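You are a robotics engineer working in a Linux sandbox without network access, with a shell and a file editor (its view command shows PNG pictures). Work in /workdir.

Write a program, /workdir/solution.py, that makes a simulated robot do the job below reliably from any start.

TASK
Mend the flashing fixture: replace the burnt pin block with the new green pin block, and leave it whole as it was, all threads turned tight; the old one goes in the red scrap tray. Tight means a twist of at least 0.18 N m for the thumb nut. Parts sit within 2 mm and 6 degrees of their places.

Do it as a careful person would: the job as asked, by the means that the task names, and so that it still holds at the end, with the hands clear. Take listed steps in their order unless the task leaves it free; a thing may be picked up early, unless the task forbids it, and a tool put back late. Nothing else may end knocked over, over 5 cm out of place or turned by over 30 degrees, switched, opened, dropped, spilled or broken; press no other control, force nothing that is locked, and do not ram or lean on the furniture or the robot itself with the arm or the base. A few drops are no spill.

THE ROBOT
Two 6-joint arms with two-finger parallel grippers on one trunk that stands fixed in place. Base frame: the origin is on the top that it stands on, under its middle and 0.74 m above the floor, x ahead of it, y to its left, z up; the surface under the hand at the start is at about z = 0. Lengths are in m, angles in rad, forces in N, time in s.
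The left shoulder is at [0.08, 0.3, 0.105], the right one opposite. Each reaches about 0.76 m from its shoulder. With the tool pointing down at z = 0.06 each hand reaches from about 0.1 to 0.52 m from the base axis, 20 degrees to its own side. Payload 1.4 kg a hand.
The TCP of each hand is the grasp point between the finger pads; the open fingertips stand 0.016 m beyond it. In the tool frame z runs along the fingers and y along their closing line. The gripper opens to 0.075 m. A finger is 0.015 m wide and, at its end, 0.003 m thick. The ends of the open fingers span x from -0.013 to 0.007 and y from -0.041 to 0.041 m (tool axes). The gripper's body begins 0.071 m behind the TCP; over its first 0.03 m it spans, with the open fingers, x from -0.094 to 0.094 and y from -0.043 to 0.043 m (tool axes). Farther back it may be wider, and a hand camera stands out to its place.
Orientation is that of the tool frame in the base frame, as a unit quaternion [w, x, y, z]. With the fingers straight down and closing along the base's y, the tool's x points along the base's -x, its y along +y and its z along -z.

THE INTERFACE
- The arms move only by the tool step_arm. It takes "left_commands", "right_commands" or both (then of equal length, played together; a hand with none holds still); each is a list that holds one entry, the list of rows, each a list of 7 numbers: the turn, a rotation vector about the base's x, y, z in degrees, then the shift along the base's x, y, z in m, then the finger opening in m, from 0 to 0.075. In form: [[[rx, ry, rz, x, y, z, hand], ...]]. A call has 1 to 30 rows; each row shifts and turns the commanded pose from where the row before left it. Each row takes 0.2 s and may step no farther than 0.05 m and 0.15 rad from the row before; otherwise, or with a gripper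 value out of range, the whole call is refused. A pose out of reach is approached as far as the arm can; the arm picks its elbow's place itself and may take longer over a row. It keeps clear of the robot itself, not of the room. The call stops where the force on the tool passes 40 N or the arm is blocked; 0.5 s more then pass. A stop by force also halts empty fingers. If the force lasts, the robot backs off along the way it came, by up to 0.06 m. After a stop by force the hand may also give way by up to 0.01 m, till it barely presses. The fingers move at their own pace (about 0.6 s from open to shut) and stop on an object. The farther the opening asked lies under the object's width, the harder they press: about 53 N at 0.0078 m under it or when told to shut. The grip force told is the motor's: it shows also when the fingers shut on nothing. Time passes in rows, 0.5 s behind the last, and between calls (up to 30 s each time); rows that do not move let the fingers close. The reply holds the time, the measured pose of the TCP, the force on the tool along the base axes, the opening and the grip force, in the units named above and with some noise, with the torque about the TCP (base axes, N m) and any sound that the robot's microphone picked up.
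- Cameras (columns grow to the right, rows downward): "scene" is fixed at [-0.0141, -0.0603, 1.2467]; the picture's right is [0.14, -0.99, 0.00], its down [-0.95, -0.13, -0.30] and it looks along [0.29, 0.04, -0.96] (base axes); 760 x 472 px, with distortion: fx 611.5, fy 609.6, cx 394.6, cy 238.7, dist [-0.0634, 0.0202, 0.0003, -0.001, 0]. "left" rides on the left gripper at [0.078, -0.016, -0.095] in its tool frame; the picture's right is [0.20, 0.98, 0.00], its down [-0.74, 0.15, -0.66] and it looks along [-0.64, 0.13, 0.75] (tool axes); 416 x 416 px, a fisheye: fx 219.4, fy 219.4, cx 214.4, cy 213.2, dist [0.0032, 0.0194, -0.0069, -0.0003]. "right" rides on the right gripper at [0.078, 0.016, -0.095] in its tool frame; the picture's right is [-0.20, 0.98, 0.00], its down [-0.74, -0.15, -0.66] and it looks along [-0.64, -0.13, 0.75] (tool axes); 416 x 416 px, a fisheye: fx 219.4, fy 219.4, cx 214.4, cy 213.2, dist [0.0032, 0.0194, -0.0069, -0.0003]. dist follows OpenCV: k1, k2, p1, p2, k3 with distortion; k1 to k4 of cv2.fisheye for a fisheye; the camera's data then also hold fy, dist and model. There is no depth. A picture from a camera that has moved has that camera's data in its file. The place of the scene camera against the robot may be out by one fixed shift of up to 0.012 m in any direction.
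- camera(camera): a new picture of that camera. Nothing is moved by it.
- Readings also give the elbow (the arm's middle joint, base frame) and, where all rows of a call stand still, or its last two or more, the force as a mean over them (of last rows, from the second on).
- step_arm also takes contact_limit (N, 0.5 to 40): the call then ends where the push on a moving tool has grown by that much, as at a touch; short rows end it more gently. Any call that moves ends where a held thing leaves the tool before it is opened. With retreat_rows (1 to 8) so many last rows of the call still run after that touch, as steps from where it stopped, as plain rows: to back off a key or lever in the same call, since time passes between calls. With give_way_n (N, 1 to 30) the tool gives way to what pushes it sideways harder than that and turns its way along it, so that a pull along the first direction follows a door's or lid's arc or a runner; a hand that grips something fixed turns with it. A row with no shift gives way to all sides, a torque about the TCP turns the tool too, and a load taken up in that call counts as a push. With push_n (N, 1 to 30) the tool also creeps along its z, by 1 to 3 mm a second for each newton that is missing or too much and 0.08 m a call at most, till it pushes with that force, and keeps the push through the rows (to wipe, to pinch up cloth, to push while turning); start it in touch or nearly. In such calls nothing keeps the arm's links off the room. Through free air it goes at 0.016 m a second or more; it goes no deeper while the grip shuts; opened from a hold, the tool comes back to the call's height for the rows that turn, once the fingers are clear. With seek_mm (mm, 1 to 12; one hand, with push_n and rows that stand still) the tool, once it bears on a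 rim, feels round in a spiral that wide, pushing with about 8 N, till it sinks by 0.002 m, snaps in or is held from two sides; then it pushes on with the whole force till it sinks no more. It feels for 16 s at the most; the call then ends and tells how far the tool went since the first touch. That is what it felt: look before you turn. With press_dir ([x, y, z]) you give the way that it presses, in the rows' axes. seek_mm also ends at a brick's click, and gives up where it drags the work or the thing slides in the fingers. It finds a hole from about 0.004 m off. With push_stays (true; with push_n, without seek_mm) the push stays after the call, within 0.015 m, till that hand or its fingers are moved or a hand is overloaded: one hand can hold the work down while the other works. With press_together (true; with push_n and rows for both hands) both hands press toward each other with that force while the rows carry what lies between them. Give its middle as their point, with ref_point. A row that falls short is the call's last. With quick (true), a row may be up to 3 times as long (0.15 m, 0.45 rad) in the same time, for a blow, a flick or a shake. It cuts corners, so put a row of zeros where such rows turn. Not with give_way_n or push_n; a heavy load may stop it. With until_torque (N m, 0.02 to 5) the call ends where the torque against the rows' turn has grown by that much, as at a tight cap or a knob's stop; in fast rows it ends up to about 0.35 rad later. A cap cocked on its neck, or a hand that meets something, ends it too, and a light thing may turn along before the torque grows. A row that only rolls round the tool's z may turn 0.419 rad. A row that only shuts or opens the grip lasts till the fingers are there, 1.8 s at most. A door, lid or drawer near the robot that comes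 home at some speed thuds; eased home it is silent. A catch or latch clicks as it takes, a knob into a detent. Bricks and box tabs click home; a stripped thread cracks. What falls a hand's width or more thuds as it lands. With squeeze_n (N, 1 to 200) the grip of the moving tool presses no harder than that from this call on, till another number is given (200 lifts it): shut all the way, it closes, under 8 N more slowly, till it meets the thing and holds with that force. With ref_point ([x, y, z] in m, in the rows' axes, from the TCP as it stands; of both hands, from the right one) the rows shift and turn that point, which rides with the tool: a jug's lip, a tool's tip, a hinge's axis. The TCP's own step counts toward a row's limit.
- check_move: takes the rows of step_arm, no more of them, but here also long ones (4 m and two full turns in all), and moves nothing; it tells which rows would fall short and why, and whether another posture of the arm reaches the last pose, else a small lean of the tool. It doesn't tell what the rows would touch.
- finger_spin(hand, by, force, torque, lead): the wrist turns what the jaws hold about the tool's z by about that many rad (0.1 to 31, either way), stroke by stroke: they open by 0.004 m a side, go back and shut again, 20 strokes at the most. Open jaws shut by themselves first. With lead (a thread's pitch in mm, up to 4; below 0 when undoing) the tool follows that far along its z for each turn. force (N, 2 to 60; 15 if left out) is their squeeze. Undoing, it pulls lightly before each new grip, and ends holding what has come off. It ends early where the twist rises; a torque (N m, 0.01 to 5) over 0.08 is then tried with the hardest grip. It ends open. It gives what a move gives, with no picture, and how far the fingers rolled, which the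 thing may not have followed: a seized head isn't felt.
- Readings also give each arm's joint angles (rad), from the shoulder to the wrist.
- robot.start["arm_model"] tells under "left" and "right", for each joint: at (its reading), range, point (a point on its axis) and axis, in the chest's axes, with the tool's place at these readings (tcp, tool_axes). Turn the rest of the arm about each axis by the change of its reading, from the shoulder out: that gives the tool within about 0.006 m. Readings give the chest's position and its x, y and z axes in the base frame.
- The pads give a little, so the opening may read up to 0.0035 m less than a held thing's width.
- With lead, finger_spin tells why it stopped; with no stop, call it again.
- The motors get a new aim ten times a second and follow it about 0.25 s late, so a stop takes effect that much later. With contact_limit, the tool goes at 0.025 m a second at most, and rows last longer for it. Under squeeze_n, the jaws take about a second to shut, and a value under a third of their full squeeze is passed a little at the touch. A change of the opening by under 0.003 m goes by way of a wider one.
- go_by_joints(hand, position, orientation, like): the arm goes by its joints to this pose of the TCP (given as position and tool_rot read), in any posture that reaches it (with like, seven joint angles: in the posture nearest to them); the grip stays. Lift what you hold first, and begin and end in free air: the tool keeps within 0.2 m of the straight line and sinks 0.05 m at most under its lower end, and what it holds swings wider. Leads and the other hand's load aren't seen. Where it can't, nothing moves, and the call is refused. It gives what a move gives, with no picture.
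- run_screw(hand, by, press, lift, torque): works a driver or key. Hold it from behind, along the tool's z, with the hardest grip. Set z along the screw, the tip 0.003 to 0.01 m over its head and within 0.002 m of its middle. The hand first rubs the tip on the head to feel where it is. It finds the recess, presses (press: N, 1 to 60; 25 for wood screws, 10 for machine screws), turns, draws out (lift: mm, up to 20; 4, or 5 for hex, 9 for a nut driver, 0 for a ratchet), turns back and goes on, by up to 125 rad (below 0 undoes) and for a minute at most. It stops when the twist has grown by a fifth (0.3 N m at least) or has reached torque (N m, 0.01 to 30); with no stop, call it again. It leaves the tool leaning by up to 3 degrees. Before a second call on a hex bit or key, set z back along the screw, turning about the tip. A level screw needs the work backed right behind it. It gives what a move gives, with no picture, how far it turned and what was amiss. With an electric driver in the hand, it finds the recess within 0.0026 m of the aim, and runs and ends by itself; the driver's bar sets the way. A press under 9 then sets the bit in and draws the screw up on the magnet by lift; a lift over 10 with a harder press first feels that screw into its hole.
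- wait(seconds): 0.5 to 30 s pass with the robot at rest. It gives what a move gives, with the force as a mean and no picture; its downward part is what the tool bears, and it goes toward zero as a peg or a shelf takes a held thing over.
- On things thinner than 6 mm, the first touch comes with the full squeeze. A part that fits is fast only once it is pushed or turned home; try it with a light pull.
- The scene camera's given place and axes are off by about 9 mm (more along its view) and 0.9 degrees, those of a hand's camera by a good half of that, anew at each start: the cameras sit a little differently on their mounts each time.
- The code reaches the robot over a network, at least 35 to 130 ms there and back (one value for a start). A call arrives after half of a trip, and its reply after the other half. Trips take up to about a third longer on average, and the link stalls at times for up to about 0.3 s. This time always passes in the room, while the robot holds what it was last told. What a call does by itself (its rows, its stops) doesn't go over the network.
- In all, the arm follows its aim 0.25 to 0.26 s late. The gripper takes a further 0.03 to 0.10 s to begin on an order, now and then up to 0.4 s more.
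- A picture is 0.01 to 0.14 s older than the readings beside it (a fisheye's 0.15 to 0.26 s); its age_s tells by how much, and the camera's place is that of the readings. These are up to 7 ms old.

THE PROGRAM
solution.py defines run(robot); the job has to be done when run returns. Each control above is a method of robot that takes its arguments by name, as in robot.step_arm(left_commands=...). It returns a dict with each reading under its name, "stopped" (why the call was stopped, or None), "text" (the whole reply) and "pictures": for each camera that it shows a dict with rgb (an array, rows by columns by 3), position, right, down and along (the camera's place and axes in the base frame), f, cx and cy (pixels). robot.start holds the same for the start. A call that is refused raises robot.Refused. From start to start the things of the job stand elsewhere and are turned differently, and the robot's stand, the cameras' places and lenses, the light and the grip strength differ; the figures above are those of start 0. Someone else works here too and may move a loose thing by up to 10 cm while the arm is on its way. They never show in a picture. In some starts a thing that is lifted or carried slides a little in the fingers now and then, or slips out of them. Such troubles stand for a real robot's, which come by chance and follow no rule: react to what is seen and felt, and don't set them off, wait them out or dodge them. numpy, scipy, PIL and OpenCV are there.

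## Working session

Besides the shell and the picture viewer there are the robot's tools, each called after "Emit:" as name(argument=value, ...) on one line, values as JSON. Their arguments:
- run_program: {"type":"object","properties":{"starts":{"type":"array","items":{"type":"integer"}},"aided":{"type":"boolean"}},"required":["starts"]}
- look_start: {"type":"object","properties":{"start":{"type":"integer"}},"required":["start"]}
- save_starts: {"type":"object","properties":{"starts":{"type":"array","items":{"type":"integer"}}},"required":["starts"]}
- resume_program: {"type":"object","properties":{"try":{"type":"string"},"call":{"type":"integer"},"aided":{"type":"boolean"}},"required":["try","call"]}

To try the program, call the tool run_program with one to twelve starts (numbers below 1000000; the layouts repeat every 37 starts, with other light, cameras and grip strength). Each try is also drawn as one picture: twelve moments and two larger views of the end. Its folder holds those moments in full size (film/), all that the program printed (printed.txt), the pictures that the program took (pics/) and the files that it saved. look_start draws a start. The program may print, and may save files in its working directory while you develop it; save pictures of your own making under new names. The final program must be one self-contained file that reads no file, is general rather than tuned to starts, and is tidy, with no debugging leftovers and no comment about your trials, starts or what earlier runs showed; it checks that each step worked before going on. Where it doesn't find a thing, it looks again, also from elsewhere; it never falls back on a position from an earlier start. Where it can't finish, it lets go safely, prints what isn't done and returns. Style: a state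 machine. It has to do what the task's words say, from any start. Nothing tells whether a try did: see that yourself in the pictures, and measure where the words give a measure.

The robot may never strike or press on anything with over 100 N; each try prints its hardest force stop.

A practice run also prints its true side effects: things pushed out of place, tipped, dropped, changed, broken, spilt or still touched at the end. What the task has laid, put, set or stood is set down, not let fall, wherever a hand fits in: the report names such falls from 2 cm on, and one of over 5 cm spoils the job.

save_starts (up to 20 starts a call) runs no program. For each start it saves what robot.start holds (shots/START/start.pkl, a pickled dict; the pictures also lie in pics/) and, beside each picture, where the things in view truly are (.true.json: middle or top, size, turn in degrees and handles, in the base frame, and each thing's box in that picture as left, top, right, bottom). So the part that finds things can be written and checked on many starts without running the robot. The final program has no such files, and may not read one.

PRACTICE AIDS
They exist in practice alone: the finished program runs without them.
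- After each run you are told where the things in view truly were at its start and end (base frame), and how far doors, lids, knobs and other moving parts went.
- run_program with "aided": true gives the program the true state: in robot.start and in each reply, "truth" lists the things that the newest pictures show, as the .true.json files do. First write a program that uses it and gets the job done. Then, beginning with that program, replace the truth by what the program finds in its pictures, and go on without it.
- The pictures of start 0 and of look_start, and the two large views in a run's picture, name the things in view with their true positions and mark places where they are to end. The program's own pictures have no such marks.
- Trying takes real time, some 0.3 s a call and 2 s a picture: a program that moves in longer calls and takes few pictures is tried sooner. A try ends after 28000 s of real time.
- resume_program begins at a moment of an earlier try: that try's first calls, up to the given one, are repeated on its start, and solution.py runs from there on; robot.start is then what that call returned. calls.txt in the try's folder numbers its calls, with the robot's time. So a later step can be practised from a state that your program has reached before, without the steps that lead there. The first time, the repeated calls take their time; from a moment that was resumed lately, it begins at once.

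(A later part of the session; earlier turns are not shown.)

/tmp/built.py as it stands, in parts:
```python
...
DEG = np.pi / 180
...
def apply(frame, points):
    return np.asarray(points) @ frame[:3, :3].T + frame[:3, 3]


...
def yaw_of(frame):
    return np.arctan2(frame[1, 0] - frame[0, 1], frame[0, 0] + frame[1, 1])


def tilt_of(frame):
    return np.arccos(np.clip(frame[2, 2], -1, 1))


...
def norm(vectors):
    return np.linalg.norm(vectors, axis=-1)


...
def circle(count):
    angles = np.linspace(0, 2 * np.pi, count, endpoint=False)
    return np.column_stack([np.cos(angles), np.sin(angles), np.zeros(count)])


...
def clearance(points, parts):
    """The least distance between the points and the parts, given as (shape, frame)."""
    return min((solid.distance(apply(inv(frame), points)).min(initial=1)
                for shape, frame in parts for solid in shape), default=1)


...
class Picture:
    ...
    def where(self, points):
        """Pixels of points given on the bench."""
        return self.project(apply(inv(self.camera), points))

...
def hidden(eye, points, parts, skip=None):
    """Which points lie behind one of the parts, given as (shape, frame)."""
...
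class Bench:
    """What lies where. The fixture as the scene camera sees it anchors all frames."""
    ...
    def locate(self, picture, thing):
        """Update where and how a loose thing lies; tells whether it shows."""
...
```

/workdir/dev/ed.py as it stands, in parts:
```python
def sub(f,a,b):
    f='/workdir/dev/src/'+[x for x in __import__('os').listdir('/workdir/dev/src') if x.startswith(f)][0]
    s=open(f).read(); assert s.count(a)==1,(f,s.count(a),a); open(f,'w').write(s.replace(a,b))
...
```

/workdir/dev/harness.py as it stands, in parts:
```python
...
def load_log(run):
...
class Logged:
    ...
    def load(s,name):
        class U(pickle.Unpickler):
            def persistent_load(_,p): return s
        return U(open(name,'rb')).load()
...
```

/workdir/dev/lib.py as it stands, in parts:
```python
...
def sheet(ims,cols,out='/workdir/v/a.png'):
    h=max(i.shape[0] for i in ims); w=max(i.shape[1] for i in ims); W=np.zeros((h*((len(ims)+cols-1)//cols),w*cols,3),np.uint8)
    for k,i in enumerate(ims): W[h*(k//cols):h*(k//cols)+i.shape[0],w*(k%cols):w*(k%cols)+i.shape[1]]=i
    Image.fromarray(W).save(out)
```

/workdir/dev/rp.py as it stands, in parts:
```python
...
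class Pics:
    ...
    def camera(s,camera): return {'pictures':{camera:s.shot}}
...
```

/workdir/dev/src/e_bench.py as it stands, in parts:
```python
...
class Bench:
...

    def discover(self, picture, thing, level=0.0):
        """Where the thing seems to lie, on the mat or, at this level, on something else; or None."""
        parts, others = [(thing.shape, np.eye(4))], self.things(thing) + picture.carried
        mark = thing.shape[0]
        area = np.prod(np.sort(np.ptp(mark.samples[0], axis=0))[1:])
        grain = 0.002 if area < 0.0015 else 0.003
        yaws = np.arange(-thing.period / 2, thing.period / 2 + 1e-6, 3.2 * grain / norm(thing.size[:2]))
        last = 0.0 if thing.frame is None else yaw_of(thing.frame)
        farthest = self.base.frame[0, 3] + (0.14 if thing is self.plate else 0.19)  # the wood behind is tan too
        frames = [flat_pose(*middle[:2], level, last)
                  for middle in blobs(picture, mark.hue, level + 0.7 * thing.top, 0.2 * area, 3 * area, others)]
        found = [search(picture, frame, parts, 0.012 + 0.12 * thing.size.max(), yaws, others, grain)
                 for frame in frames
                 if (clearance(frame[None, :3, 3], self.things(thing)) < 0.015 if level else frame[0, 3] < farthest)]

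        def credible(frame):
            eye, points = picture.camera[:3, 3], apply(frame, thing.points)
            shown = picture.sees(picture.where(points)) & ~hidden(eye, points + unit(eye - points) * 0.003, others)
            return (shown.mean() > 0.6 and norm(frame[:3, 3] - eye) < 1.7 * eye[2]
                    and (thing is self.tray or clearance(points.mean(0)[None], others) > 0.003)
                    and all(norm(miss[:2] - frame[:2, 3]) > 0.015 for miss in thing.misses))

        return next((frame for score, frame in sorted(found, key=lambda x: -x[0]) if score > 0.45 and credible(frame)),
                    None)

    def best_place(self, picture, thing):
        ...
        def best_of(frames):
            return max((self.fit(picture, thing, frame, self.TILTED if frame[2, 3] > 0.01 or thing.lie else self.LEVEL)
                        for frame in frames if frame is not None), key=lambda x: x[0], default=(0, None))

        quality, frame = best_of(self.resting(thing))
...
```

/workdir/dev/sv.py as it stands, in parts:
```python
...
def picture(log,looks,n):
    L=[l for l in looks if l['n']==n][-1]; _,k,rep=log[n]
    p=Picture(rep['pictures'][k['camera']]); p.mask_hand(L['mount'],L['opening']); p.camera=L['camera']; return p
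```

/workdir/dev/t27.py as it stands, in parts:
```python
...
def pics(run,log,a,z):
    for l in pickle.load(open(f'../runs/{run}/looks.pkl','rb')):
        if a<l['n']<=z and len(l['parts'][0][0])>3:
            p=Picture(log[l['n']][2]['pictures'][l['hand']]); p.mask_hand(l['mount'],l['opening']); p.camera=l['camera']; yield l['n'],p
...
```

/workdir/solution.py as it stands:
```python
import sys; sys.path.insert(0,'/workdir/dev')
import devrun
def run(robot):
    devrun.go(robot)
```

```bash
cd /workdir; cat dev/src/d_arm.py
```

```text
# ---------------------------------------------------------------- arms

class Chain:
    """Kinematics of one arm, in the base frame."""

    def __init__(self, start, hand):
        model = start["arm_model"][hand]
        chest = pose(start["chest position"], squared_up(np.array(start["chest axes"]).T))
        used = norm(np.array(model["axis"])) > 0.5
        self.zero, self.limits = np.array(model["at"])[used], np.array(model["range"])[used]
        self.limits[2, 0] = 0.68  # with a straighter elbow the arm no longer follows its commands
        self.points = apply(chest, np.array(model["point"])[used])
        self.axes = unit(np.array(model["axis"])[used] @ chest[:3, :3].T)
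        self.tool = chest @ pose(model["tcp"], squared_up(np.array(model["tool_axes"]).T))

    def forward(self, joints):
        """The tool's frame and its Jacobian."""
        frame, axes, points = np.eye(4), [], []
        for point, axis, turn in zip(self.points, self.axes, rot(self.axes * (joints - self.zero)[:, None])):
            axes.append(frame[:3, :3] @ axis)
            points.append(apply(frame, point))
            frame = frame @ pose(point - turn @ point, turn)
        frame = frame @ self.tool
        return frame, np.vstack([np.cross(axes, frame[:3, 3] - np.array(points)).T, np.array(axes).T])

    def bearing(self, position):
        way = position[:2] - self.points[0, :2]
        return np.arctan2(way[1], way[0])

    def heading(self, tool):
        """The tool's turn about the vertical, counted so that the wrist never has to pass its stop."""
        bearing = self.bearing(tool[:3, 3])
        return bearing + wrap(yaw_of(tool[:3, :3] @ DOWN) - bearing)

    def between(self, start, goal, pace, turn):
        """Tool frames from start to goal, at most pace and turn apart."""
        ends = []
        for frame in (start, goal):
            yaw = self.heading(frame)
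            ends.append(np.r_[frame[:3, 3], yaw, rotvec(frame[:3, :3] @ DOWN @ rot_z(-yaw))])
        way = ends[1] - ends[0]
        count = int(np.ceil(max(norm(way[:3]) / pace, (abs(way[3]) + norm(way[4:])) / turn, 1)))
        return [pose(x[:3], rot(x[4:]) @ rot_z(x[3]) @ DOWN) for x in np.linspace(*ends, count + 1)]

    def solve(self, tool):
        """Joint angles for this tool frame, and whether they reach it."""
        joints, bearing = self.zero.copy(), self.bearing(tool[:3, 3])
        joints[0] = bearing * self.axes[0, 2]
        joints[5] = (self.heading(tool) - bearing) * self.axes[5, 2]
        for _ in range(25):
            frame, jacobian = self.forward(joints)
            error = gap(tool, frame)
            if np.abs(error).max() < 1e-4:
                return joints, True
            step = np.linalg.solve(jacobian.T @ jacobian + 1e-5 * np.eye(6), jacobian.T @ error)
            joints = joints + step * min(1, 0.4 / np.abs(step).max())
        return joints, False

    def slack(self, tool):
        """How far the joints stay from their stops; below zero if out of reach."""
        joints, reached = self.solve(tool)
        return min((joints - self.limits[:, 0]).min(), (self.limits[:, 1] - joints).min()) if reached else -1.0


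def tool_at(position, yaw, lean=0.0):
    """A tool frame that points down, turned by yaw and leaning away from its camera by lean."""
    return pose(position, rot_z(yaw) @ rot([0, -lean, 0]) @ DOWN)


class Link:
    """The robot and its newest readings."""

    def __init__(self, robot):
        self.robot, self.reply = robot, robot.start

    def call(self, name, **arguments):
        try:
            self.reply = getattr(self.robot, name)(**arguments)
        except self.robot.Refused as refusal:
            raise Trouble(f"{name} was refused: {refusal}")
        return self.reply

    def shot(self, camera):
        return self.robot.camera(camera=camera)["pictures"][camera]


class Arm:
    """One arm. It learns from its pictures how far the true tool lies from the readings."""

    # The error is that of six joint offsets, a fixed shift, and a part that changes as it moves.
    WANDER = spread(1.8, 1.8, 1.8, 0.5, 0.5, 0.5)
    PLAY = spread(0.6, 0.6, 0.6, 0.2, 0.2, 0.2)
    SPARE = 0.009  # the least that the fingers open beyond a thing's width

    def __init__(self, link, hand):
        start = link.robot.start
        self.link, self.hand = link, hand
        self.side = 1 if hand == "left" else -1
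        self.chain = Chain(start, hand)
        self.home = self.aim = self.last_look = self.reading()
        self.opening = 0.075
        self.load = self.grip = None  # the part in the fingers, and how it was taken
        self.hold = self.first_hold = None  # its frame in the tool's, now and at first
        self.hold_seen = False
        self.mount = inv(self.reading()) @ Picture(start["pictures"][hand]).told
        self.state = np.zeros(15)
        self.doubt = np.diag(np.r_[np.array([1, 0.7, 0.7, 2.5, 2.5, 2.5]) * DEG, 0.02, 0.02, 0.003, np.zeros(6)] ** 2)
        self.doubt[9:, 9:] = self.WANDER

    def read(self, name):
        return np.array(self.link.reply[f"{self.hand}_{name}"], float)

    def reading(self):
        return pose(self.read("position"), Rotation.from_quat(np.roll(self.read("tool_rot"), -1)).as_matrix())

    def error_map(self, reading):
        jacobian = self.chain.forward(self.chain.solve(reading)[0])[1]
        return np.hstack([jacobian, np.eye(6)[:, :3], np.eye(6)])

    def kept(self, reading):
        """How much of the error seen in the last picture still holds at this reading."""
        step = gap(reading, self.last_look)
        return np.exp(-norm(step[:3]) / 0.25 - norm(step[3:]) / 2.0)

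    def error(self, reading):
        return self.error_map(reading) @ (self.state * np.repeat([1, self.kept(reading)], [9, 6]))

    def tool(self):
        """The best guess of where the tool truly is."""
        reading = self.reading()
        return moved(reading, self.error(reading))

    def reading_for(self, tool):
        reading = tool
        for _ in range(2):
            reading = moved(tool, -self.error(reading))
        return reading

    def slack(self, tool):
        return self.chain.slack(self.reading_for(tool))

    def reachable(self, tool, margin=1.5 * DEG):
        """The tool frame, leaning outward as little as is needed to reach it; None if out of reach."""
        bearing = self.chain.bearing(tool[:3, 3])
        for lean in np.r_[0:8:1.5, 9:41:3] * DEG:
            leaning = moved(tool, np.array([0, 0, 0, np.sin(bearing), -np.cos(bearing), 0]) * lean)
            if self.slack(leaning) > margin:
                return leaning
        return None

    def clears_body(self, tool):
        """Whether the hand can come down to this frame without meeting the robot itself."""
        goal = raised(self.reading_for(tool), -0.003)
        frames = self.chain.between(self.aim, raised(goal, 0.1), 0.1, 0.4) + [goal]
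        rows = self.rows([gap(after, before) for before, after in zip(frames, frames[1:])])
        return "robot's body" not in self.link.robot.check_move(**rows)["text"]

    def path(self, start, goal, turn=0.26):
        """Tool frames that it can reach, along the straight way from start to goal."""
        frames = [self.reachable(frame) for frame in self.chain.between(start, goal, 0.02, turn)]
        if any(frame is None for frame in frames[1:]):
            raise Trouble(f"the way is out of the {self.hand} arm's reach")
        return [start] + frames[1:]

    # Looking

    def find_mount(self):
        """Measure where the camera sits, from the fingers in its picture; tells whether it could."""
        mount = fit_mount(Picture(self.link.shot(self.hand)), self.mount, float(self.read("opening")))
        if mount is not None:
            self.mount = mount
        return mount is not None

    def look(self):
        """A picture from the hand, with the camera's place as well as it is known."""
        reading, keep = self.reading(), self.kept(self.reading())
        fade = np.repeat([1, keep], [9, 6])
        self.state, self.doubt = self.state * fade, self.doubt * np.outer(fade, fade)
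        self.doubt[9:, 9:] += (1 - keep ** 2) * self.WANDER + self.PLAY
        self.last_look = reading
        picture = Picture(self.link.shot(self.hand))
        picture.mask_hand(self.mount, float(self.read("opening")))
        picture.camera = self.tool() @ self.mount
        return picture

    def tool_doubt(self):
        errors = self.error_map(self.reading())
        return errors @ self.doubt @ errors.T

    def take_bearings(self, picture, parts, others=(), least=0.55):
        """Correct the tool's place by parts whose places are known."""
        tool, prior = self.tool(), self.tool_doubt()

        def place(step):
            return inv(moved(tool, step) @ self.mount)

        def guess():
            reach, middle = np.clip(3.5 * np.sqrt(prior[0, 0] + prior[1, 1]), 0.008, 0.05), parts[0][1]
            _, seen = search(picture, middle, [(shape, inv(middle) @ at) for shape, at in parts], reach,
                             np.array([-3, 0, 3]) * DEG, others)
            return gap(middle @ inv(seen) @ tool, tool)

        fit = best_fit(picture, place, prior, parts, others, guess)
        fit.good = fit.quality >= least and fit.count >= 30
        if fit.good:
            gain = self.doubt @ self.error_map(self.reading()).T @ np.linalg.inv(prior)
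            self.state = self.state + gain @ fit.step
            self.doubt = self.doubt - gain @ (prior - fit.covariance) @ gain.T
            picture.camera = self.tool() @ self.mount
        return fit

    def find_hold(self, picture):
        """Measure how the load sits in the fingers; tells whether it could.

        Depth shows poorly, so once the hold has been seen a change is put down to a slide along the fingers.
        """
        def place(step):
            return inv(self.mount) @ moved(self.first_hold, step)

        prior = spread(0.7 if self.hold_seen else 1.5, 0.4, 3, 0.5, 2.5, self.load.twist)
        parts, last = [(self.load.shape, np.eye(4))], gap(self.hold, self.first_hold)
        fit = Fit(picture, place, prior, parts, step=last, reaches=(4, 3, 2, 2))
        if fit.quality < 0.8:
            slides = [np.array([x, 0, z, 0, pivot * DEG, 0]) for x in (-0.004, 0, 0.004)
                      for z in (0, 0.004) for pivot in (-8, 0, 8)]
            other = max((Fit(picture, place, 4 * prior, parts, step=last + slide) for slide in slides),
                        key=lambda f: f.quality)
            if other.quality > fit.quality + 0.1:
                fit = other
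        if fit.quality < 0.6:
            return False
        self.hold = moved(self.first_hold, fit.step)
        if not self.hold_seen:
            self.first_hold, self.hold_seen = moved(self.first_hold, fit.step * np.eye(6)[0]), True
        return True

    def carried(self):
        """The load as a list of (shape, frame)."""
        return [(self.load.shape, self.tool() @ self.hold)] if self.load else []

    def present_grip(self):
        return self.grip._replace(tool=inv(self.hold))

    # Moving

    def call(self, name, **arguments):
        reply = self.link.call(name, **arguments)
        if self.load and self.read("opening") < self.grip.width - 0.006:
            self.load.frame, self.load, self.aim = self.tool() @ self.hold, None, self.reading()
            raise Trouble("it slipped out of the fingers")
        return reply

    def rows(self, steps):
        return {f"{self.hand}_commands": [[[*map(float, step[3:] / DEG), *map(float, step[:3]), float(self.opening)]
                                           for step in steps]]}

    def play(self, steps, **options):
        """Run rows, given as steps; returns why they ended early, or None."""
        for first in range(0, len(steps), 30):
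            reply = self.call("step_arm", **self.rows(steps[first:first + 30]), **options)
            if reply["stopped"] or "out of reach" in reply["text"]:
                self.aim = self.reading()
                return reply["stopped"] or "out of reach"
            for step in steps[first:first + 30]:
                self.aim = moved(self.aim, step)
        return None

    def steps(self, readings, pace):
        frames = [frame for a, b in zip([self.aim] + readings, readings)
                  for frame in self.chain.between(a, b, pace, min(0.13, 8 * pace))[1:]]
        return [gap(after, before) for before, after in zip([self.aim] + frames, frames)]

    def try_move(self, *tools, pace=0.025, **options):
        """Go through these true tool frames; returns why it ended early, or None."""
        return self.play(self.steps([self.reading_for(tool) for tool in tools], pace) + [np.zeros(6)], **options)

    def move(self, *tools, **options):
        why = self.try_move(*tools, **options)
        if why:
            raise Trouble(f"the {self.hand} arm did not get through: {why}")

    def roll(self, start, end, **options):
        """Wait for the fingers to get to their opening, then turn briskly on the spot."""
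        readings = [self.reading_for(frame) for frame in self.path(start, end, 0.35)[1:]]
        steps = [gap(after, before) for before, after in zip([self.aim] + readings, readings)]
        why = self.play([np.zeros(6), *steps, np.zeros(6)], quick=True, **options)
        if why:
            raise Trouble(f"the {self.hand} wrist did not get round: {why}")

    def trim(self):
        """Count the next move from where the tool has come to rest, so that its sag is made up for."""
        self.aim = self.reading()

    def settle(self, tool, within=0.0007):
        """Work the tool onto this frame against the joints' friction.

        It always arrives from above: only then does it keep its line when it goes on down.
        """
        goal = self.reading_for(tool)
        if norm(gap(goal, self.aim)[:3]) > 0.003:
            self.move(tool, pace=0.004)
        for gain in (1, 0.6, 0.6, 0.6):
            error = gap(goal, self.reading())
            if norm(error[:3] * [1, 1, 0.6]) < within and norm(error[3:5]) < DEG and abs(error[5]) < 0.5 * DEG:
                break
            if norm(error[:3]) > 0.012:
                raise Trouble(f"the {self.hand} hand is held off its place")
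            self.aim = moved(goal, -gain * error)
            self.move(*self.path(tool, raised(tool, 0.007))[1:], tool, pace=0.003)
        self.aim = goal

    def lower(self, tool, expected, most=13):
        """Go down towards this frame till the tool bears on something; tells whether it does.

        Friction can pass for a touch, so one above the expected height must take a push of most.
        """
        limit, goal = 4, self.reading_for(tool)
        for _ in range(12):
            before = self.tool()[2, 3]
            why = self.try_move(tool, pace=0.002, contact_limit=limit)
            if why == "out of reach":
                raise Trouble(f"the {self.hand} arm cannot reach down there")
            if not why:
                return False
            self.aim = raised(goal, self.aim[2, 3] - goal[2, 3])
            if before - self.tool()[2, 3] < 0.0007:
                if before < expected or limit >= most:
                    break
                limit += 3
        return True

    def jiggle(self, tool):
        """Ease off and come down again, swaying about this frame's line so that the load finds its opening."""
        start, frames = raised(tool, self.tool()[2, 3] + 0.003 - tool[2, 3]), []
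        for k in range(28):
            sway, way = 0.0022 * np.sin(k * np.pi / 3), 0.26 * k
            frames.append(moved(start, np.array([sway * np.cos(way), sway * np.sin(way), -0.0002 * k,
                                                 0, 0, np.sin(0.7 * k) * DEG])))
        self.move(*frames, raised(start, -0.0056))

    def draw(self, tool):
        """Pull the load up to this frame; tells whether it came."""
        for _ in range(6):
            before = self.tool()[2, 3]
            why = self.try_move(*self.path(self.tool(), tool)[1:], pace=0.004, contact_limit=14)
            if not why or self.tool()[2, 3] - before < 0.001:
                break
        return tool[2, 3] - self.tool()[2, 3] < 0.008

    def sink_to(self, z):
        """The tool frame straight under the present one, at this height."""
        tool = self.tool()
        return raised(tool, z - tool[2, 3])

    def open(self, opening):
        self.load, self.opening = None, min(opening, 0.075)
        self.play([np.zeros(6)] * 3)

    def let_go(self):
        """Open the fingers wide enough to be clear of whatever is between them."""
        self.open(self.opening or max(float(self.read("opening")) + self.SPARE, 0.035))

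    def loosen(self):
        """Work the fingers: that frees the joints, and the hand sinks to where it will be when they shut."""
        for change in (-0.008, 0.008):
            self.open(self.opening + change)

    def shut(self, squeeze):
        """Shut the fingers; returns the opening at which they stop."""
        self.opening = 0.0
        self.play([np.zeros(6)] * 6, squeeze_n=squeeze)
        return float(self.read("opening"))

    def take(self, part, grip, hold):
        self.load, self.grip, self.hold, self.first_hold, self.hold_seen = part, grip, hold, hold, False

    def release(self):
        """Take the push off the load, and let go of it."""
        self.play([np.r_[0.0012 * UP, 0, 0, 0]])
        self.open(self.grip.width + self.SPARE)
```

```bash
cd /workdir; cat dev/t27.py; cat dev/build.sh; ls runs/044_start125/st | sed -n 1,60p | tr '\n' ' '; grep -n "" runs/044_start125/trace.txt | sed -n 1,5p
```

```text
"""locate a part in the pictures after a state: t27.py RUN STATE PART LAST"""
from lib import *
from harness import *
def fresh(run,state):
    log=load_log('../runs/'+run)
    class R: start=log[0][2]; Refused=Exception
    job,_,n=Logged(R).load(f'../runs/{run}/st/{state}.pkl'); old=job.bench; b=Bench()
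    for x,y in zip((b.base,b.tray,b.old,b.new,*b.stack),(old.base,old.tray,old.old,old.new,*old.stack)):
        x.frame,x.seated=y.frame,y.seated
    b.scrapped,b.label_read,b.bare=old.scrapped,old.label_read,old.bare
    return b,log,n
def pics(run,log,a,z):
    for l in pickle.load(open(f'../runs/{run}/looks.pkl','rb')):
        if a<l['n']<=z and len(l['parts'][0][0])>3:
            p=Picture(log[l['n']][2]['pictures'][l['hand']]); p.mask_hand(l['mount'],l['opening']); p.camera=l['camera']; yield l['n'],p
if __name__=='__main__':
    run,state,part,z=sys.argv[1:5]
    b,log,n=fresh(run,state); t=getattr(b,part); t.handled=True; f0=t.frame; ims=[]
    for k,p in pics(run,log,n,int(z)):
        t.frame=f0; b.label_read=False
        if hasattr(t,'lay'): t.lay(0)
        t0=time.time(); ok=b.locate(p,t)
        print(k,ok,t.lie,b.label_read,t.frame[:3,3]*1000,f'yaw {yaw_of(t.frame)/DEG:.0f} tilt {tilt_of(t.frame)/DEG:.0f} {time.time()-t0:.1f}s')
        im=p.rgb.copy()
        if ok:
            for q in p.where(apply(t.frame,t.points)): cv2.circle(im,tuple(np.round(q).astype(int).tolist()),0,(255,0,255),-1)
        ims.append(im)
    sheet(ims[:8],4)
#!/bin/bash
cat /workdir/dev/head.txt /workdir/dev/src/*.py > /workdir/solution.py
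python3 -m pyflakes /workdir/solution.py 2>/dev/null; python3 -c "import ast;ast.parse(open('/workdir/solution.py').read())" && wc -l /workdir/solution.py
0000_begin.pkl 0001_survey.pkl 0016_allot.pkl 0019_choose.pkl 0020_unscrew.pkl 0055_unscrew.pkl 0062_deliver.pkl 0062_park.pkl 0070_check.pkl 0071_choose.pkl 0071_unscrew.pkl 0117_deliver.pkl 0117_park.pkl 0119_recover.pkl 0121_check.pkl 0122_choose.pkl 0123_pick.pkl 0125_choose.pkl 0126_pick.pkl 0139_grasp.pkl 0142_deliver.pkl 0142_park.pkl 0150_check.pkl 0151_choose.pkl 0152_pick.pkl 0169_grasp.pkl 0172_deliver.pkl 0172_park.pkl 0180_check.pkl 0181_choose.pkl 0182_pick.pkl 0191_grasp.pkl 0194_deliver.pkl 0194_park.pkl 0202_check.pkl 0203_choose.pkl 0205_pick.pkl 0219_grasp.pkl 0222_deliver.pkl 0222_discard.pkl 0232_check.pkl 0233_choose.pkl 0234_pick.pkl 0236_choose.pkl 0237_pick.pkl 0249_grasp.pkl 0252_deliver.pkl 0252_seat.pkl 0262_verify.pkl 0266_choose.pkl 0268_pick.pkl 0284_grasp.pkl 0287_deliver.pkl 0287_seat.pkl 0289_recover.pkl 0291_check.pkl 0292_choose.pkl 0293_pick.pkl 0307_grasp.pkl 0310_deliver.pkl 1:[0] begin l  0s/2s 
2:[1] survey r  28s/40s 
3:[16] allot r  28s/4s 
4:[20] unscrew l right thumb nut 135s/152s [300.0, 96.0, 66.0] y-90.0 t0 [300.0, -16.0, 72.0] y-105.0 t0
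5:    nut 65.4/65.0
```

```bash
cd /workdir; cat dev/devrun.py; cat dev/pm.py
```

```text
"""Development runner: traces the states, logs all calls, dumps the state at each transition."""
import sys,os,pickle,time,json,traceback
sys.path.insert(0,'/workdir/dev')
import numpy as np
import lib
from lib import *
from harness import Logged
CFG=json.load(open('/workdir/dev/cfg.json')) if os.path.exists('/workdir/dev/cfg.json') else {}
def tstr(r,name):
    if 'nut' in name: name='thumb nut'
    t=r.truth(name) or []
    return ' '.join(f"{(np.array(x['centre'])*1000).round(1).tolist()} y{x['yaw']} t{x['tilt']}" for x in t)
def hooks(r,N):
    V=CFG.get('verbose')
    r.looks=[]
    tb=Arm.take_bearings
    def take(self,p,parts,others=(),least=.55):
        cam=p.camera; f=tb(self,p,parts,others,least)
        r.looks.append(dict(n=N(),hand=self.hand,before=cam,camera=p.camera,mount=self.mount,opening=float(self.read('opening')),parts=parts,others=others,quality=f.quality,count=f.count,step=f.step,pixels=getattr(f,'pixels',None),met=getattr(f,'met',None),hold=self.hold if self.load else None,load=self.load and self.load.name,tool=self.tool(),doubt=self.tool_doubt()))
        return f
    Arm.take_bearings=take
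    lo=Arm.lower
    def lower(self,tool,expected,**k):
        x=lo(self,tool,expected,**k); print(f'    [{N()}] lower {x} z-expected {(self.tool()[2,3]-expected)*1000:.1f} xy {gap(self.tool(),tool)[:2]*1000}'); return x
    Arm.lower=lower
    nh=Job.nut_height
    def nut_height(self,nut):
        h=nh(self,nut); r.nh.append(f'{h*1000:.1f}/{nut.frame[2,3]*1000:.1f}'); return h
    Job.nut_height=nut_height; r.nh=[]
    ss=Bench.shows_seated
    def shows_seated(self,pictures,part):
        x=ss(self,pictures,part); o=[]
        for picture in pictures:
            q,f=self.fit(picture,part,self.seat_of(part),self.FLAT); off=gap(f,self.seat_of(part)); o.append(f'{off[:2]*1000} {off[5]/DEG:.1f} q{q:.2f}')
        print(f'    [{N()}] seat off',*o,x); return x
    Bench.shows_seated=shows_seated
def drops(r,N):
    """Practice only: lets loads go at random moments of their travel."""
    rng=np.random.default_rng([CFG.get('seed',0),int(abs(r.start['left_position'][0])*1e6),int(abs(r.start['right_position'][1])*1e6),int(r.start['pictures']['scene']['f']*10)])
    tv=Job.travel; seen=set()
    def travel(self,goal):
        a=self.arm
        if a.load:
            key=(a.load.name,self.visits['grasp',a.load],self.visits['unscrew',a.load])
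            new=key not in seen; seen.add(key)
            if new and rng.random()<CFG['drops'].get(a.load.name.split()[-1],0) and self.troubles[a.load]<4:
                steps=a.steps([a.reading_for(t) for t in self.planner.route(a,goal)],.025)+[np.zeros(6)]*2
                k=int(rng.integers(1,len(steps)-1)); first=max(0,k-26)
                if first: a.play(steps[:first])
                rows=a.rows(steps[first:k+2]); R=rows[a.hand+'_commands'][0]
                for row in R[k-first:]: row[6]=min(a.grip.width+.008,.075)
                a.link.call('step_arm',**rows); print(f'    [{N()}] DROP {a.load.name} row {k}/{len(steps)}')
                a.aim=a.reading(); a.play([np.zeros(6)]*5); a.play([np.zeros(6)]*5)
        return tv(self,goal)
    Job.travel=travel
def go(robot):
    out=sys.stdout; sys.stdout=open('trace.txt','w',buffering=1)
    try: go2(robot)
    except Exception: traceback.print_exc(file=sys.stdout); raise
    finally:
        sys.stdout.close(); sys.stdout=out
        print(*[l[:90] for l in open('trace.txt') if not l.startswith(('[',' ')) and not (CFG.get('drops') and 'slipped' in l)][-4:],sep='')
def go2(robot):
    r=Logged(robot); n0=0; hooks(r,lambda:n0+len(r.log)-1)
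    if CFG.get('drops'): drops(r,lambda:n0+len(r.log)-1)
    os.makedirs('st',exist_ok=True)
    try:
        if CFG.get('resume'):
            job,name,n0=r.load(CFG['resume']); name=CFG.get('state') or name; state=getattr(job,name)
            if CFG.get('exec'): exec(CFG['exec'])
        else:
            job=Job(r); state=job.begin
        while state:
            n=n0+len(r.log)-1; t=time.time(); name=state.__name__
            r.dump((job,name,n),f'st/{n:04d}_{name}.pkl')
            state=job.advance(state)
            p=job.part
            if name not in('choose','deliver'):
                print(f"[{n}] {name} {job.arm.hand[0]} {p.name if p else ''} {job.link.reply.get('time_s',0):.0f}s/{time.time()-t:.0f}s",tstr(r,p.name) if p else '',flush=True)
            if r.nh: print('    nut',*r.nh); r.nh.clear()
            if CFG.get('exp') and name=='allot': __import__(CFG['exp']).go(job,r); break
            if CFG.get('stop') and eval(CFG['stop']): break
    finally:
        r.save(); pickle.dump(r.looks,open('looks.pkl','wb'))
import sys,glob,cv2,numpy as np
from PIL import Image
run=sys.argv[1]; cols=int(sys.argv[2]); sc=float(sys.argv[3]); l,t,r,b=map(int,sys.argv[4].split(','))
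ims=[]
for n in sys.argv[5:]:
    f=glob.glob(f'/workdir/runs/{run}/pics/{int(n):03d}_*.png')[0]
    im=np.array(Image.open(f).convert('RGB'))[t:b,l:r]; im=cv2.resize(im,None,fx=sc,fy=sc,interpolation=cv2.INTER_CUBIC)
    cv2.putText(im,n,(3,14),0,.5,(255,255,0),1); ims.append(im)
h,w=ims[0].shape[:2]; W=np.zeros((h*((len(ims)+cols-1)//cols),w*cols,3),np.uint8)
for k,i in enumerate(ims): W[h*(k//cols):h*(k//cols)+h,w*(k%cols):w*(k%cols)+w]=i
Image.fromarray(W).save('/workdir/v/a.png')
```

```bash
cd /workdir/dev; cat > t28.py <<'E'
"""t28.py RUN STATE PARTIDX LAST : locate with the state's own bench, verbose"""
from lib import *
from harness import *
run,state,part,z=sys.argv[1:5]
log=load_log('../runs/'+run)
class R: start=log[0][2]; Refused=Exception
from t27 import pics
ims=[]
for k,p in pics(run,log,int(state[:4]),int(z)):
    job,_,n=Logged(R).load(f'../runs/{run}/st/{state}.pkl'); b=job.bench; t=eval('b.'+part)
    print('from',t.frame[:3,3]*1000,t.lie,'base',b.base.frame[:3,3]*1000)
    of=Bench.fit
    def fit(self,picture,thing,frame,prior):
        q,f=of(self,picture,thing,frame,prior); print('   fit lie',thing.lie,frame[:3,3]*1000,'->',f[:3,3]*1000,f'q {q:.2f} tilt {tilt_of(f)/DEG:.0f} yaw {yaw_of(f)/DEG:.0f}'); return q,f
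    Bench.fit=fit
    ok=b.locate(p,t); Bench.fit=of
    print(k,ok,t.lie,t.frame[:3,3]*1000)
    im=p.rgb.copy()
    if ok:
        for q in p.where(apply(t.frame,t.points)): cv2.circle(im,tuple(np.round(q).astype(int).tolist()),0,(255,0,255),-1)
    ims.append(im)
sheet(ims[:8],min(4,len(ims)))
E
python3 t28.py 044_start125 0121_check 'nuts[0]' 126; sed -n 6,22p ../runs/044_start125/trace.txt | cut -c1-170
```

```text
from [365.73  80.93  78.21] 0 base [298.75  44.58   0.  ]
   fit lie 0 [365.73  80.93   0.  ] -> [368.01  80.7    0.  ] q 0.14 tilt 0 yaw -1
   fit lie 0 [198.4  146.39  18.  ] -> [198.45 145.42  16.21] q 0.68 tilt 2 yaw -1
   fit lie 1 [365.73  80.93   0.  ] -> [364.84  80.81  -0.05] q 0.10 tilt 0 yaw -1
   fit lie 1 [193.28 151.38   6.  ] -> [192.91 150.5    5.32] q 0.67 tilt 1 yaw -44
   fit lie 1 [343.88  89.16  18.  ] -> [341.51  89.51  18.29] q 0.38 tilt 1 yaw -151
122 True 0 [198.45 145.42  16.21]
from [365.73  80.93  78.21] 0 base [298.75  44.58   0.  ]
   fit lie 0 [365.73  80.93   0.  ] -> [365.73  80.93   0.  ] q 0.00 tilt 0 yaw -1
   fit lie 0 [179.83 164.88  18.  ] -> [178.68 163.96  17.77] q 0.24 tilt 0 yaw -1
   fit lie 1 [365.73  80.93   0.  ] -> [365.73  80.93   0.  ] q 0.00 tilt 0 yaw -1
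   fit lie 1 [182.73 161.81   6.  ] -> [184.24 161.5    6.44] q 0.50 tilt 1 yaw 143
   fit lie 1 [179.77 165.16  18.  ] -> [180.73 167.03  18.15] q 0.40 tilt 2 yaw 151
125 False 0 [365.73  80.93  78.21]
[55] unscrew l right thumb nut 151s/21s [300.0, 96.0, 66.0] y-90.0 t0 [300.0, -19.0, 85.0] y94.0 t1
    [67] lower True z-expected -3.8 xy [-1.83 -1.16]
[62] park l right thumb nut 167s/29s [300.0, 96.0, 66.0] y-90.0 t0 [188.0, 155.0, 7.0] y95.0 t0
[70] check l right thumb nut 167s/2s [300.0, 96.0, 66.0] y-90.0 t0 [188.0, 155.0, 7.0] y95.0 t0
[71] unscrew l left thumb nut 290s/170s [303.0, 94.0, 81.0] y-74.0 t1 [188.0, 155.0, 7.0] y95.0 t0
    [118] DROP left thumb nut row 3/11
park, left thumb nut: it slipped out of the fingers
[117] park l left thumb nut 298s/12s [340.0, 84.0, 25.0] y-73.0 t0 [188.0, 155.0, 7.0] y95.0 t0
[119] recover l left thumb nut 301s/3s [340.0, 84.0, 25.0] y-73.0 t0 [188.0, 155.0, 7.0] y95.0 t0
[121] check l left thumb nut 301s/4s [340.0, 84.0, 25.0] y-73.0 t0 [188.0, 155.0, 7.0] y95.0 t0
[123] pick l left thumb nut 309s/6s [340.0, 84.0, 25.0] y-73.0 t0 [188.0, 155.0, 7.0] y95.0 t0
[126] pick l red bridge 331s/23s [300.0, 40.0, 50.0] y-90.0 t0
[139] grasp l red bridge 336s/9s [301.0, 38.0, 79.0] y-90.0 t0
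    [147] lower True z-expected -3.6 xy [-0.33 -0.91]
[142] park l red bridge 351s/20s [303.0, 184.0, 10.0] y1.0 t0
[150] check l red bridge 351s/1s [303.0, 184.0, 10.0] y1.0 t0
    [168] lower True z-expected -1.7 xy [ 0.09 -0.34]
```

```bash
cd /workdir/dev; cat ed.py; python3 - <<'E'
from ed import *
sub('e','''            return (shown.mean() > 0.6 and norm(frame[:3, 3] - eye) < 1.7 * eye[2]
                    and (thing is self.tray or clearance(points.mean(0)[None], others) > 0.003)
''','''            return (shown.mean() > 0.6 and norm(frame[:3, 3] - eye) < 1.7 * eye[2]
                    and (thing is self.tray or clearance(points.mean(0)[None], others) > 0.003)
                    and not self.is_other_nut(picture, thing, frame)
''')
sub('e','''    def discover(self, picture, thing, level=0.0):''','''    def is_other_nut(self, picture, thing, frame):
        """Whether the thing is a nut that, at this frame, would only be a view of the other one."""
        eye, middle = picture.camera[:3, 3], apply(frame, thing.points).mean(0, keepdims=True)
        others = [(nut.shape, nut.frame) for nut in self.nuts if nut is not thing and nut.frame is not None]
        return thing in self.nuts and hidden(eye, 1.5 * middle - 0.5 * eye, others)[0]

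    def discover(self, picture, thing, level=0.0):''')
sub('e','''            return max((self.fit(picture, thing, frame, self.TILTED if frame[2, 3] > 0.01 or thing.lie else self.LEVEL)
                        for frame in frames if frame is not None), key=lambda x: x[0], default=(0, None))
''','''            fits = [self.fit(picture, thing, frame, self.TILTED if frame[2, 3] > 0.01 or thing.lie else self.LEVEL)
                    for frame in frames if frame is not None]
            return max((fit for fit in fits if not self.is_other_nut(picture, thing, fit[1])),
                       key=lambda x: x[0], default=(0, None))
''')
E
python3 t28.py 044_start125 0121_check 'nuts[0]' 126; grep -n "" ../runs/044_start118/trace.txt | sed -n '/\[19[0-9]\]/,$p' | head -20 | cut -c1-150
```

```text
def sub(f,a,b):
    f='/workdir/dev/src/'+[x for x in __import__('os').listdir('/workdir/dev/src') if x.startswith(f)][0]
    s=open(f).read(); assert s.count(a)==1,(f,s.count(a),a); open(f,'w').write(s.replace(a,b))
def cut(f,a,z,b):
    """replace from a up to (not including) z"""
    f='/workdir/dev/src/'+[x for x in __import__('os').listdir('/workdir/dev/src') if x.startswith(f)][0]
    s=open(f).read(); assert s.count(a)==1,(f,s.count(a),a); i=s.index(a); j=s.index(z,i+1) if z else len(s); open(f,'w').write(s[:i]+b+s[j:])
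from [365.73  80.93  78.21] 0 base [298.75  44.58   0.  ]
   fit lie 0 [365.73  80.93   0.  ] -> [368.01  80.7    0.  ] q 0.14 tilt 0 yaw -1
   fit lie 0 [339.2   88.99  18.  ] -> [339.    88.83  19.58] q 0.65 tilt 2 yaw -1
   fit lie 1 [365.73  80.93   0.  ] -> [364.84  80.81  -0.05] q 0.10 tilt 0 yaw -1
   fit lie 1 [343.88  89.16  18.  ] -> [341.51  89.51  18.29] q 0.38 tilt 1 yaw -151
122 False 0 [365.73  80.93  78.21]
from [365.73  80.93  78.21] 0 base [298.75  44.58   0.  ]
   fit lie 0 [365.73  80.93   0.  ] -> [365.73  80.93   0.  ] q 0.00 tilt 0 yaw -1
   fit lie 1 [365.73  80.93   0.  ] -> [365.73  80.93   0.  ] q 0.00 tilt 0 yaw -1
125 False 0 [365.73  80.93  78.21]
41:[192] pick r green pin block 430s/18s [215.0, -194.0, 9.0] y-18.0 t0
42:[204] grasp r green pin block 434s/5s [216.0, -193.0, 18.0] y-18.0 t0
43:    [208] DROP green pin block row 8/20
44:seat, green pin block: it slipped out of the fingers
45:[207] seat r green pin block 441s/6s [282.0, -125.0, 20.0] y-16.0 t27
46:[209] recover r green pin block 442s/2s [282.0, -125.0, 20.0] y-16.0 t27
47:[210] check r green pin block 442s/2s [282.0, -125.0, 20.0] y-16.0 t27
48:[211] find r green pin block 449s/8s [282.0, -125.0, 20.0] y-16.0 t27
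49:[216] pick r green pin block 454s/5s [282.0, -125.0, 20.0] y-16.0 t27
50:[218] find r green pin block 458s/5s [282.0, -125.0, 20.0] y-16.0 t27
51:[221] pick r green pin block 462s/4s [282.0, -125.0, 20.0] y-16.0 t27
52:[223] find r green pin block 469s/8s [282.0, -125.0, 20.0] y-16.0 t27
53:[228] pick r green pin block 474s/5s [282.0, -125.0, 20.0] y-16.0 t27
54:[230] find r green pin block 481s/8s [282.0, -125.0, 20.0] y-16.0 t27
55:[235] pick r green pin block 487s/5s [282.0, -125.0, 20.0] y-16.0 t27
56:[237] find r green pin block 490s/4s [282.0, -125.0, 20.0] y-16.0 t27
57:[240] pick r green pin block 494s/5s [282.0, -125.0, 20.0] y-16.0 t27
58:[242] find r green pin block 502s/8s [282.0, -125.0, 20.0] y-16.0 t27
59:[247] pick r green pin block 507s/4s [282.0, -125.0, 20.0] y-16.0 t27
60:[249] find r green pin block 513s/8s [282.0, -125.0, 20.0] y-16.0 t27
```

```bash
cd /workdir/dev; python3 t28.py 044_start118 0210_check 'new' 232
```

```text
from [249.7  -97.67  84.34] 0 base [287.16 -12.34   0.  ]
   fit lie 0 [249.7  -97.67   0.  ] -> [ 250.49 -100.41    0.01] q 0.12 tilt 0 yaw 29
   fit lie 0 [ 274.55 -127.2     0.  ] -> [ 273.82 -128.77    0.12] q 0.60 tilt 0 yaw -10
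   fit lie 0 [ 271.27 -127.33    6.  ] -> [ 270.85 -128.88    6.27] q 0.52 tilt 0 yaw -13
   fit lie 1 [249.7  -97.67   0.  ] -> [249.02 -95.8   -0.13] q 0.12 tilt 1 yaw 27
   fit lie 1 [ 258.51 -125.53    0.  ] -> [ 258.87 -126.01    0.29] q 0.62 tilt 1 yaw 171
211 False 0 [249.7  -97.67  84.34]
from [249.7  -97.67  84.34] 0 base [287.16 -12.34   0.  ]
   fit lie 0 [249.7  -97.67   0.  ] -> [ 249.61 -100.66   -0.02] q 0.12 tilt 0 yaw 28
   fit lie 0 [ 275.07 -127.12    0.  ] -> [ 273.83 -127.93    0.12] q 0.57 tilt 0 yaw -13
   fit lie 0 [ 271.63 -127.44    6.  ] -> [ 270.41 -128.8     5.87] q 0.60 tilt 0 yaw -14
   fit lie 1 [249.7  -97.67   0.  ] -> [250.2  -95.84   0.16] q 0.16 tilt 1 yaw 38
   fit lie 1 [ 266.68 -129.42    0.  ] -> [ 265.85 -126.6    -0.09] q 0.48 tilt 3 yaw -35
213 False 0 [249.7  -97.67  84.34]
from [249.7  -97.67  84.34] 0 base [287.16 -12.34   0.  ]
   fit lie 0 [249.7  -97.67   0.  ] -> [ 249.19 -102.63    0.12] q 0.11 tilt 0 yaw 28
   fit lie 0 [ 271.23 -132.2     0.  ] -> [ 271.85 -132.22    0.02] q 0.79 tilt 0 yaw -15
   fit lie 0 [ 270.25 -130.64    6.  ] -> [ 271.08 -130.72    5.82] q 0.76 tilt 0 yaw -18
215 True 0 [ 271.85 -132.22    0.  ]
from [249.7  -97.67  84.34] 0 base [287.16 -12.34   0.  ]
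   fit lie 0 [249.7  -97.67   0.  ] -> [247.79 -95.33   0.05] q 0.09 tilt 0 yaw 41
   fit lie 0 [ 271.04 -122.42    0.  ] -> [ 272.94 -126.25   -0.03] q 0.57 tilt 0 yaw -10
   fit lie 0 [ 269.39 -125.48    6.  ] -> [ 270.18 -129.69    5.77] q 0.55 tilt 0 yaw -11
   fit lie 0 [ 266.47 -127.14   18.  ] -> [ 267.21 -127.02   16.7 ] q 0.62 tilt 1 yaw 78
   fit lie 1 [249.7  -97.67   0.  ] -> [246.24 -96.73  -0.1 ] q 0.17 tilt 3 yaw 28
   fit lie 1 [ 266.27 -127.55    0.  ] -> [ 266.62 -129.66   -0.1 ] q 0.60 tilt 5 yaw 84
   fit lie 1 [ 264.49 -133.69    6.  ] -> [ 265.71 -133.86    6.48] q 0.67 tilt 4 yaw 82
   fit lie 1 [ 264.12 -139.64   18.  ] -> [ 264.62 -139.12   18.23] q 0.67 tilt 5 yaw 79
   fit lie 1 [ 262.91 -150.63   33.  ] -> [ 262.78 -148.57   34.03] q 0.46 tilt 5 yaw -101
218 False 0 [249.7  -97.67  84.34]
from [249.7  -97.67  84.34] 0 base [287.16 -12.34   0.  ]
   fit lie 0 [249.7  -97.67   0.  ] -> [ 249.91 -100.63   -0.03] q 0.15 tilt 0 yaw 27
   fit lie 0 [ 275.3  -126.96    0.  ] -> [ 273.93 -127.69   -0.  ] q 0.62 tilt 0 yaw -14
   fit lie 0 [ 274.79 -127.28    6.  ] -> [ 270.69 -128.86    5.97] q 0.65 tilt 0 yaw -14
   fit lie 1 [249.7  -97.67   0.  ] -> [248.82 -96.98  -0.16] q 0.11 tilt 1 yaw 27
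   fit lie 1 [ 264.02 -126.37    0.  ] -> [ 269.18 -127.17    2.4 ] q 0.56 tilt 4 yaw 4
220 False 0 [249.7  -97.67  84.34]
from [249.7  -97.67  84.34] 0 base [287.16 -12.34   0.  ]
   fit lie 0 [249.7  -97.67   0.  ] -> [243.33 -99.18  -0.13] q 0.16 tilt 0 yaw 30
   fit lie 0 [ 272.08 -120.87    0.  ] -> [ 270.4  -120.78    0.13] q 0.40 tilt 0 yaw 67
   fit lie 0 [ 270.2  -125.07    6.  ] -> [ 272.14 -121.68    6.22] q 0.42 tilt 0 yaw 77
   fit lie 0 [ 266.52 -128.33   18.  ] -> [ 266.96 -126.87   17.62] q 0.57 tilt 1 yaw -11
   fit lie 0 [ 264.62 -134.96   33.  ] -> [ 265.81 -135.2    33.13] q 0.35 tilt 1 yaw 78
   fit lie 1 [249.7  -97.67   0.  ] -> [247.93 -97.43  -0.16] q 0.13 tilt 0 yaw 29
   fit lie 1 [ 266.25 -131.78    0.  ] -> [ 267.74 -130.25   -0.01] q 0.59 tilt 3 yaw 73
   fit lie 1 [ 264.15 -138.98    6.  ] -> [ 266.02 -138.3     6.  ] q 0.44 tilt 2 yaw -112
   fit lie 1 [ 263.26 -143.76   18.  ] -> [ 264.11 -142.37   18.99] q 0.47 tilt 4 yaw -101
   fit lie 1 [ 261.37 -147.61   33.  ] -> [ 263.21 -146.73   33.21] q 0.39 tilt 2 yaw 79
223 False 0 [249.7  -97.67  84.34]
from [249.7  -97.67  84.34] 0 base [287.16 -12.34   0.  ]
   fit lie 0 [249.7  -97.67   0.  ] -> [ 250.45 -100.47   -0.01] q 0.15 tilt 0 yaw 28
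   fit lie 0 [ 275.53 -127.36    0.  ] -> [ 273.59 -127.71   -0.  ] q 0.57 tilt 0 yaw -14
   fit lie 0 [ 274.66 -127.35    6.  ] -> [ 271.6  -129.11    5.93] q 0.59 tilt 0 yaw -15
   fit lie 1 [249.7  -97.67   0.  ] -> [250.03 -95.82   0.21] q 0.09 tilt 1 yaw 38
   fit lie 1 [ 273.04 -129.36    0.  ] -> [ 272.67 -128.75    0.2 ] q 0.39 tilt 0 yaw 1
225 False 0 [249.7  -97.67  84.34]
from [249.7  -97.67  84.34] 0 base [287.16 -12.34   0.  ]
   fit lie 0 [249.7  -97.67   0.  ] -> [ 249.54 -102.69    0.1 ] q 0.14 tilt 0 yaw 26
   fit lie 0 [ 271.63 -132.83    0.  ] -> [ 272.12 -132.8    -0.04] q 0.76 tilt 0 yaw -15
   fit lie 0 [ 270.39 -131.09    6.  ] -> [ 270.96 -131.15    5.86] q 0.78 tilt 0 yaw -18
227 True 0 [ 270.96 -131.15    0.  ]
from [249.7  -97.67  84.34] 0 base [287.16 -12.34   0.  ]
   fit lie 0 [249.7  -97.67   0.  ] -> [247.05 -91.86   0.21] q 0.10 tilt 0 yaw 42
   fit lie 0 [ 271.36 -122.52    0.  ] -> [ 273.09 -126.3     0.05] q 0.51 tilt 0 yaw -10
   fit lie 0 [ 269.63 -125.34    6.  ] -> [ 270.62 -129.64    5.52] q 0.56 tilt 0 yaw -11
   fit lie 0 [ 266.72 -127.26   18.  ] -> [ 267.13 -126.98   17.07] q 0.55 tilt 1 yaw 78
   fit lie 1 [249.7  -97.67   0.  ] -> [246.56 -96.65  -0.09] q 0.20 tilt 3 yaw 28
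   fit lie 1 [ 266.38 -127.48    0.  ] -> [ 266.5  -130.72    0.32] q 0.58 tilt 6 yaw 84
   fit lie 1 [ 267.74 -133.62    6.  ] -> [ 265.84 -134.17    7.09] q 0.68 tilt 4 yaw 82
   fit lie 1 [ 264.31 -139.41   18.  ] -> [ 264.7  -138.83   17.75] q 0.68 tilt 5 yaw 79
   fit lie 1 [ 263.04 -150.01   33.  ] -> [ 262.98 -148.45   33.95] q 0.52 tilt 5 yaw -101
230 False 0 [249.7  -97.67  84.34]
from [249.7  -97.67  84.34] 0 base [287.16 -12.34   0.  ]
   fit lie 0 [249.7  -97.67   0.  ] -> [ 249.81 -100.17   -0.02] q 0.12 tilt 0 yaw 26
   fit lie 0 [ 275.03 -126.89    0.  ] -> [ 273.63 -127.72    0.05] q 0.58 tilt 0 yaw -14
   fit lie 0 [ 274.68 -127.26    6.  ] -> [ 270.69 -128.94    5.99] q 0.63 tilt 0 yaw -14
   fit lie 1 [249.7  -97.67   0.  ] -> [250.02 -96.31   0.15] q 0.13 tilt 1 yaw 38
   fit lie 1 [ 272.86 -129.16    0.  ] -> [ 272.85 -129.53    0.14] q 0.43 tilt 1 yaw 2
232 False 0 [249.7  -97.67  84.34]
```

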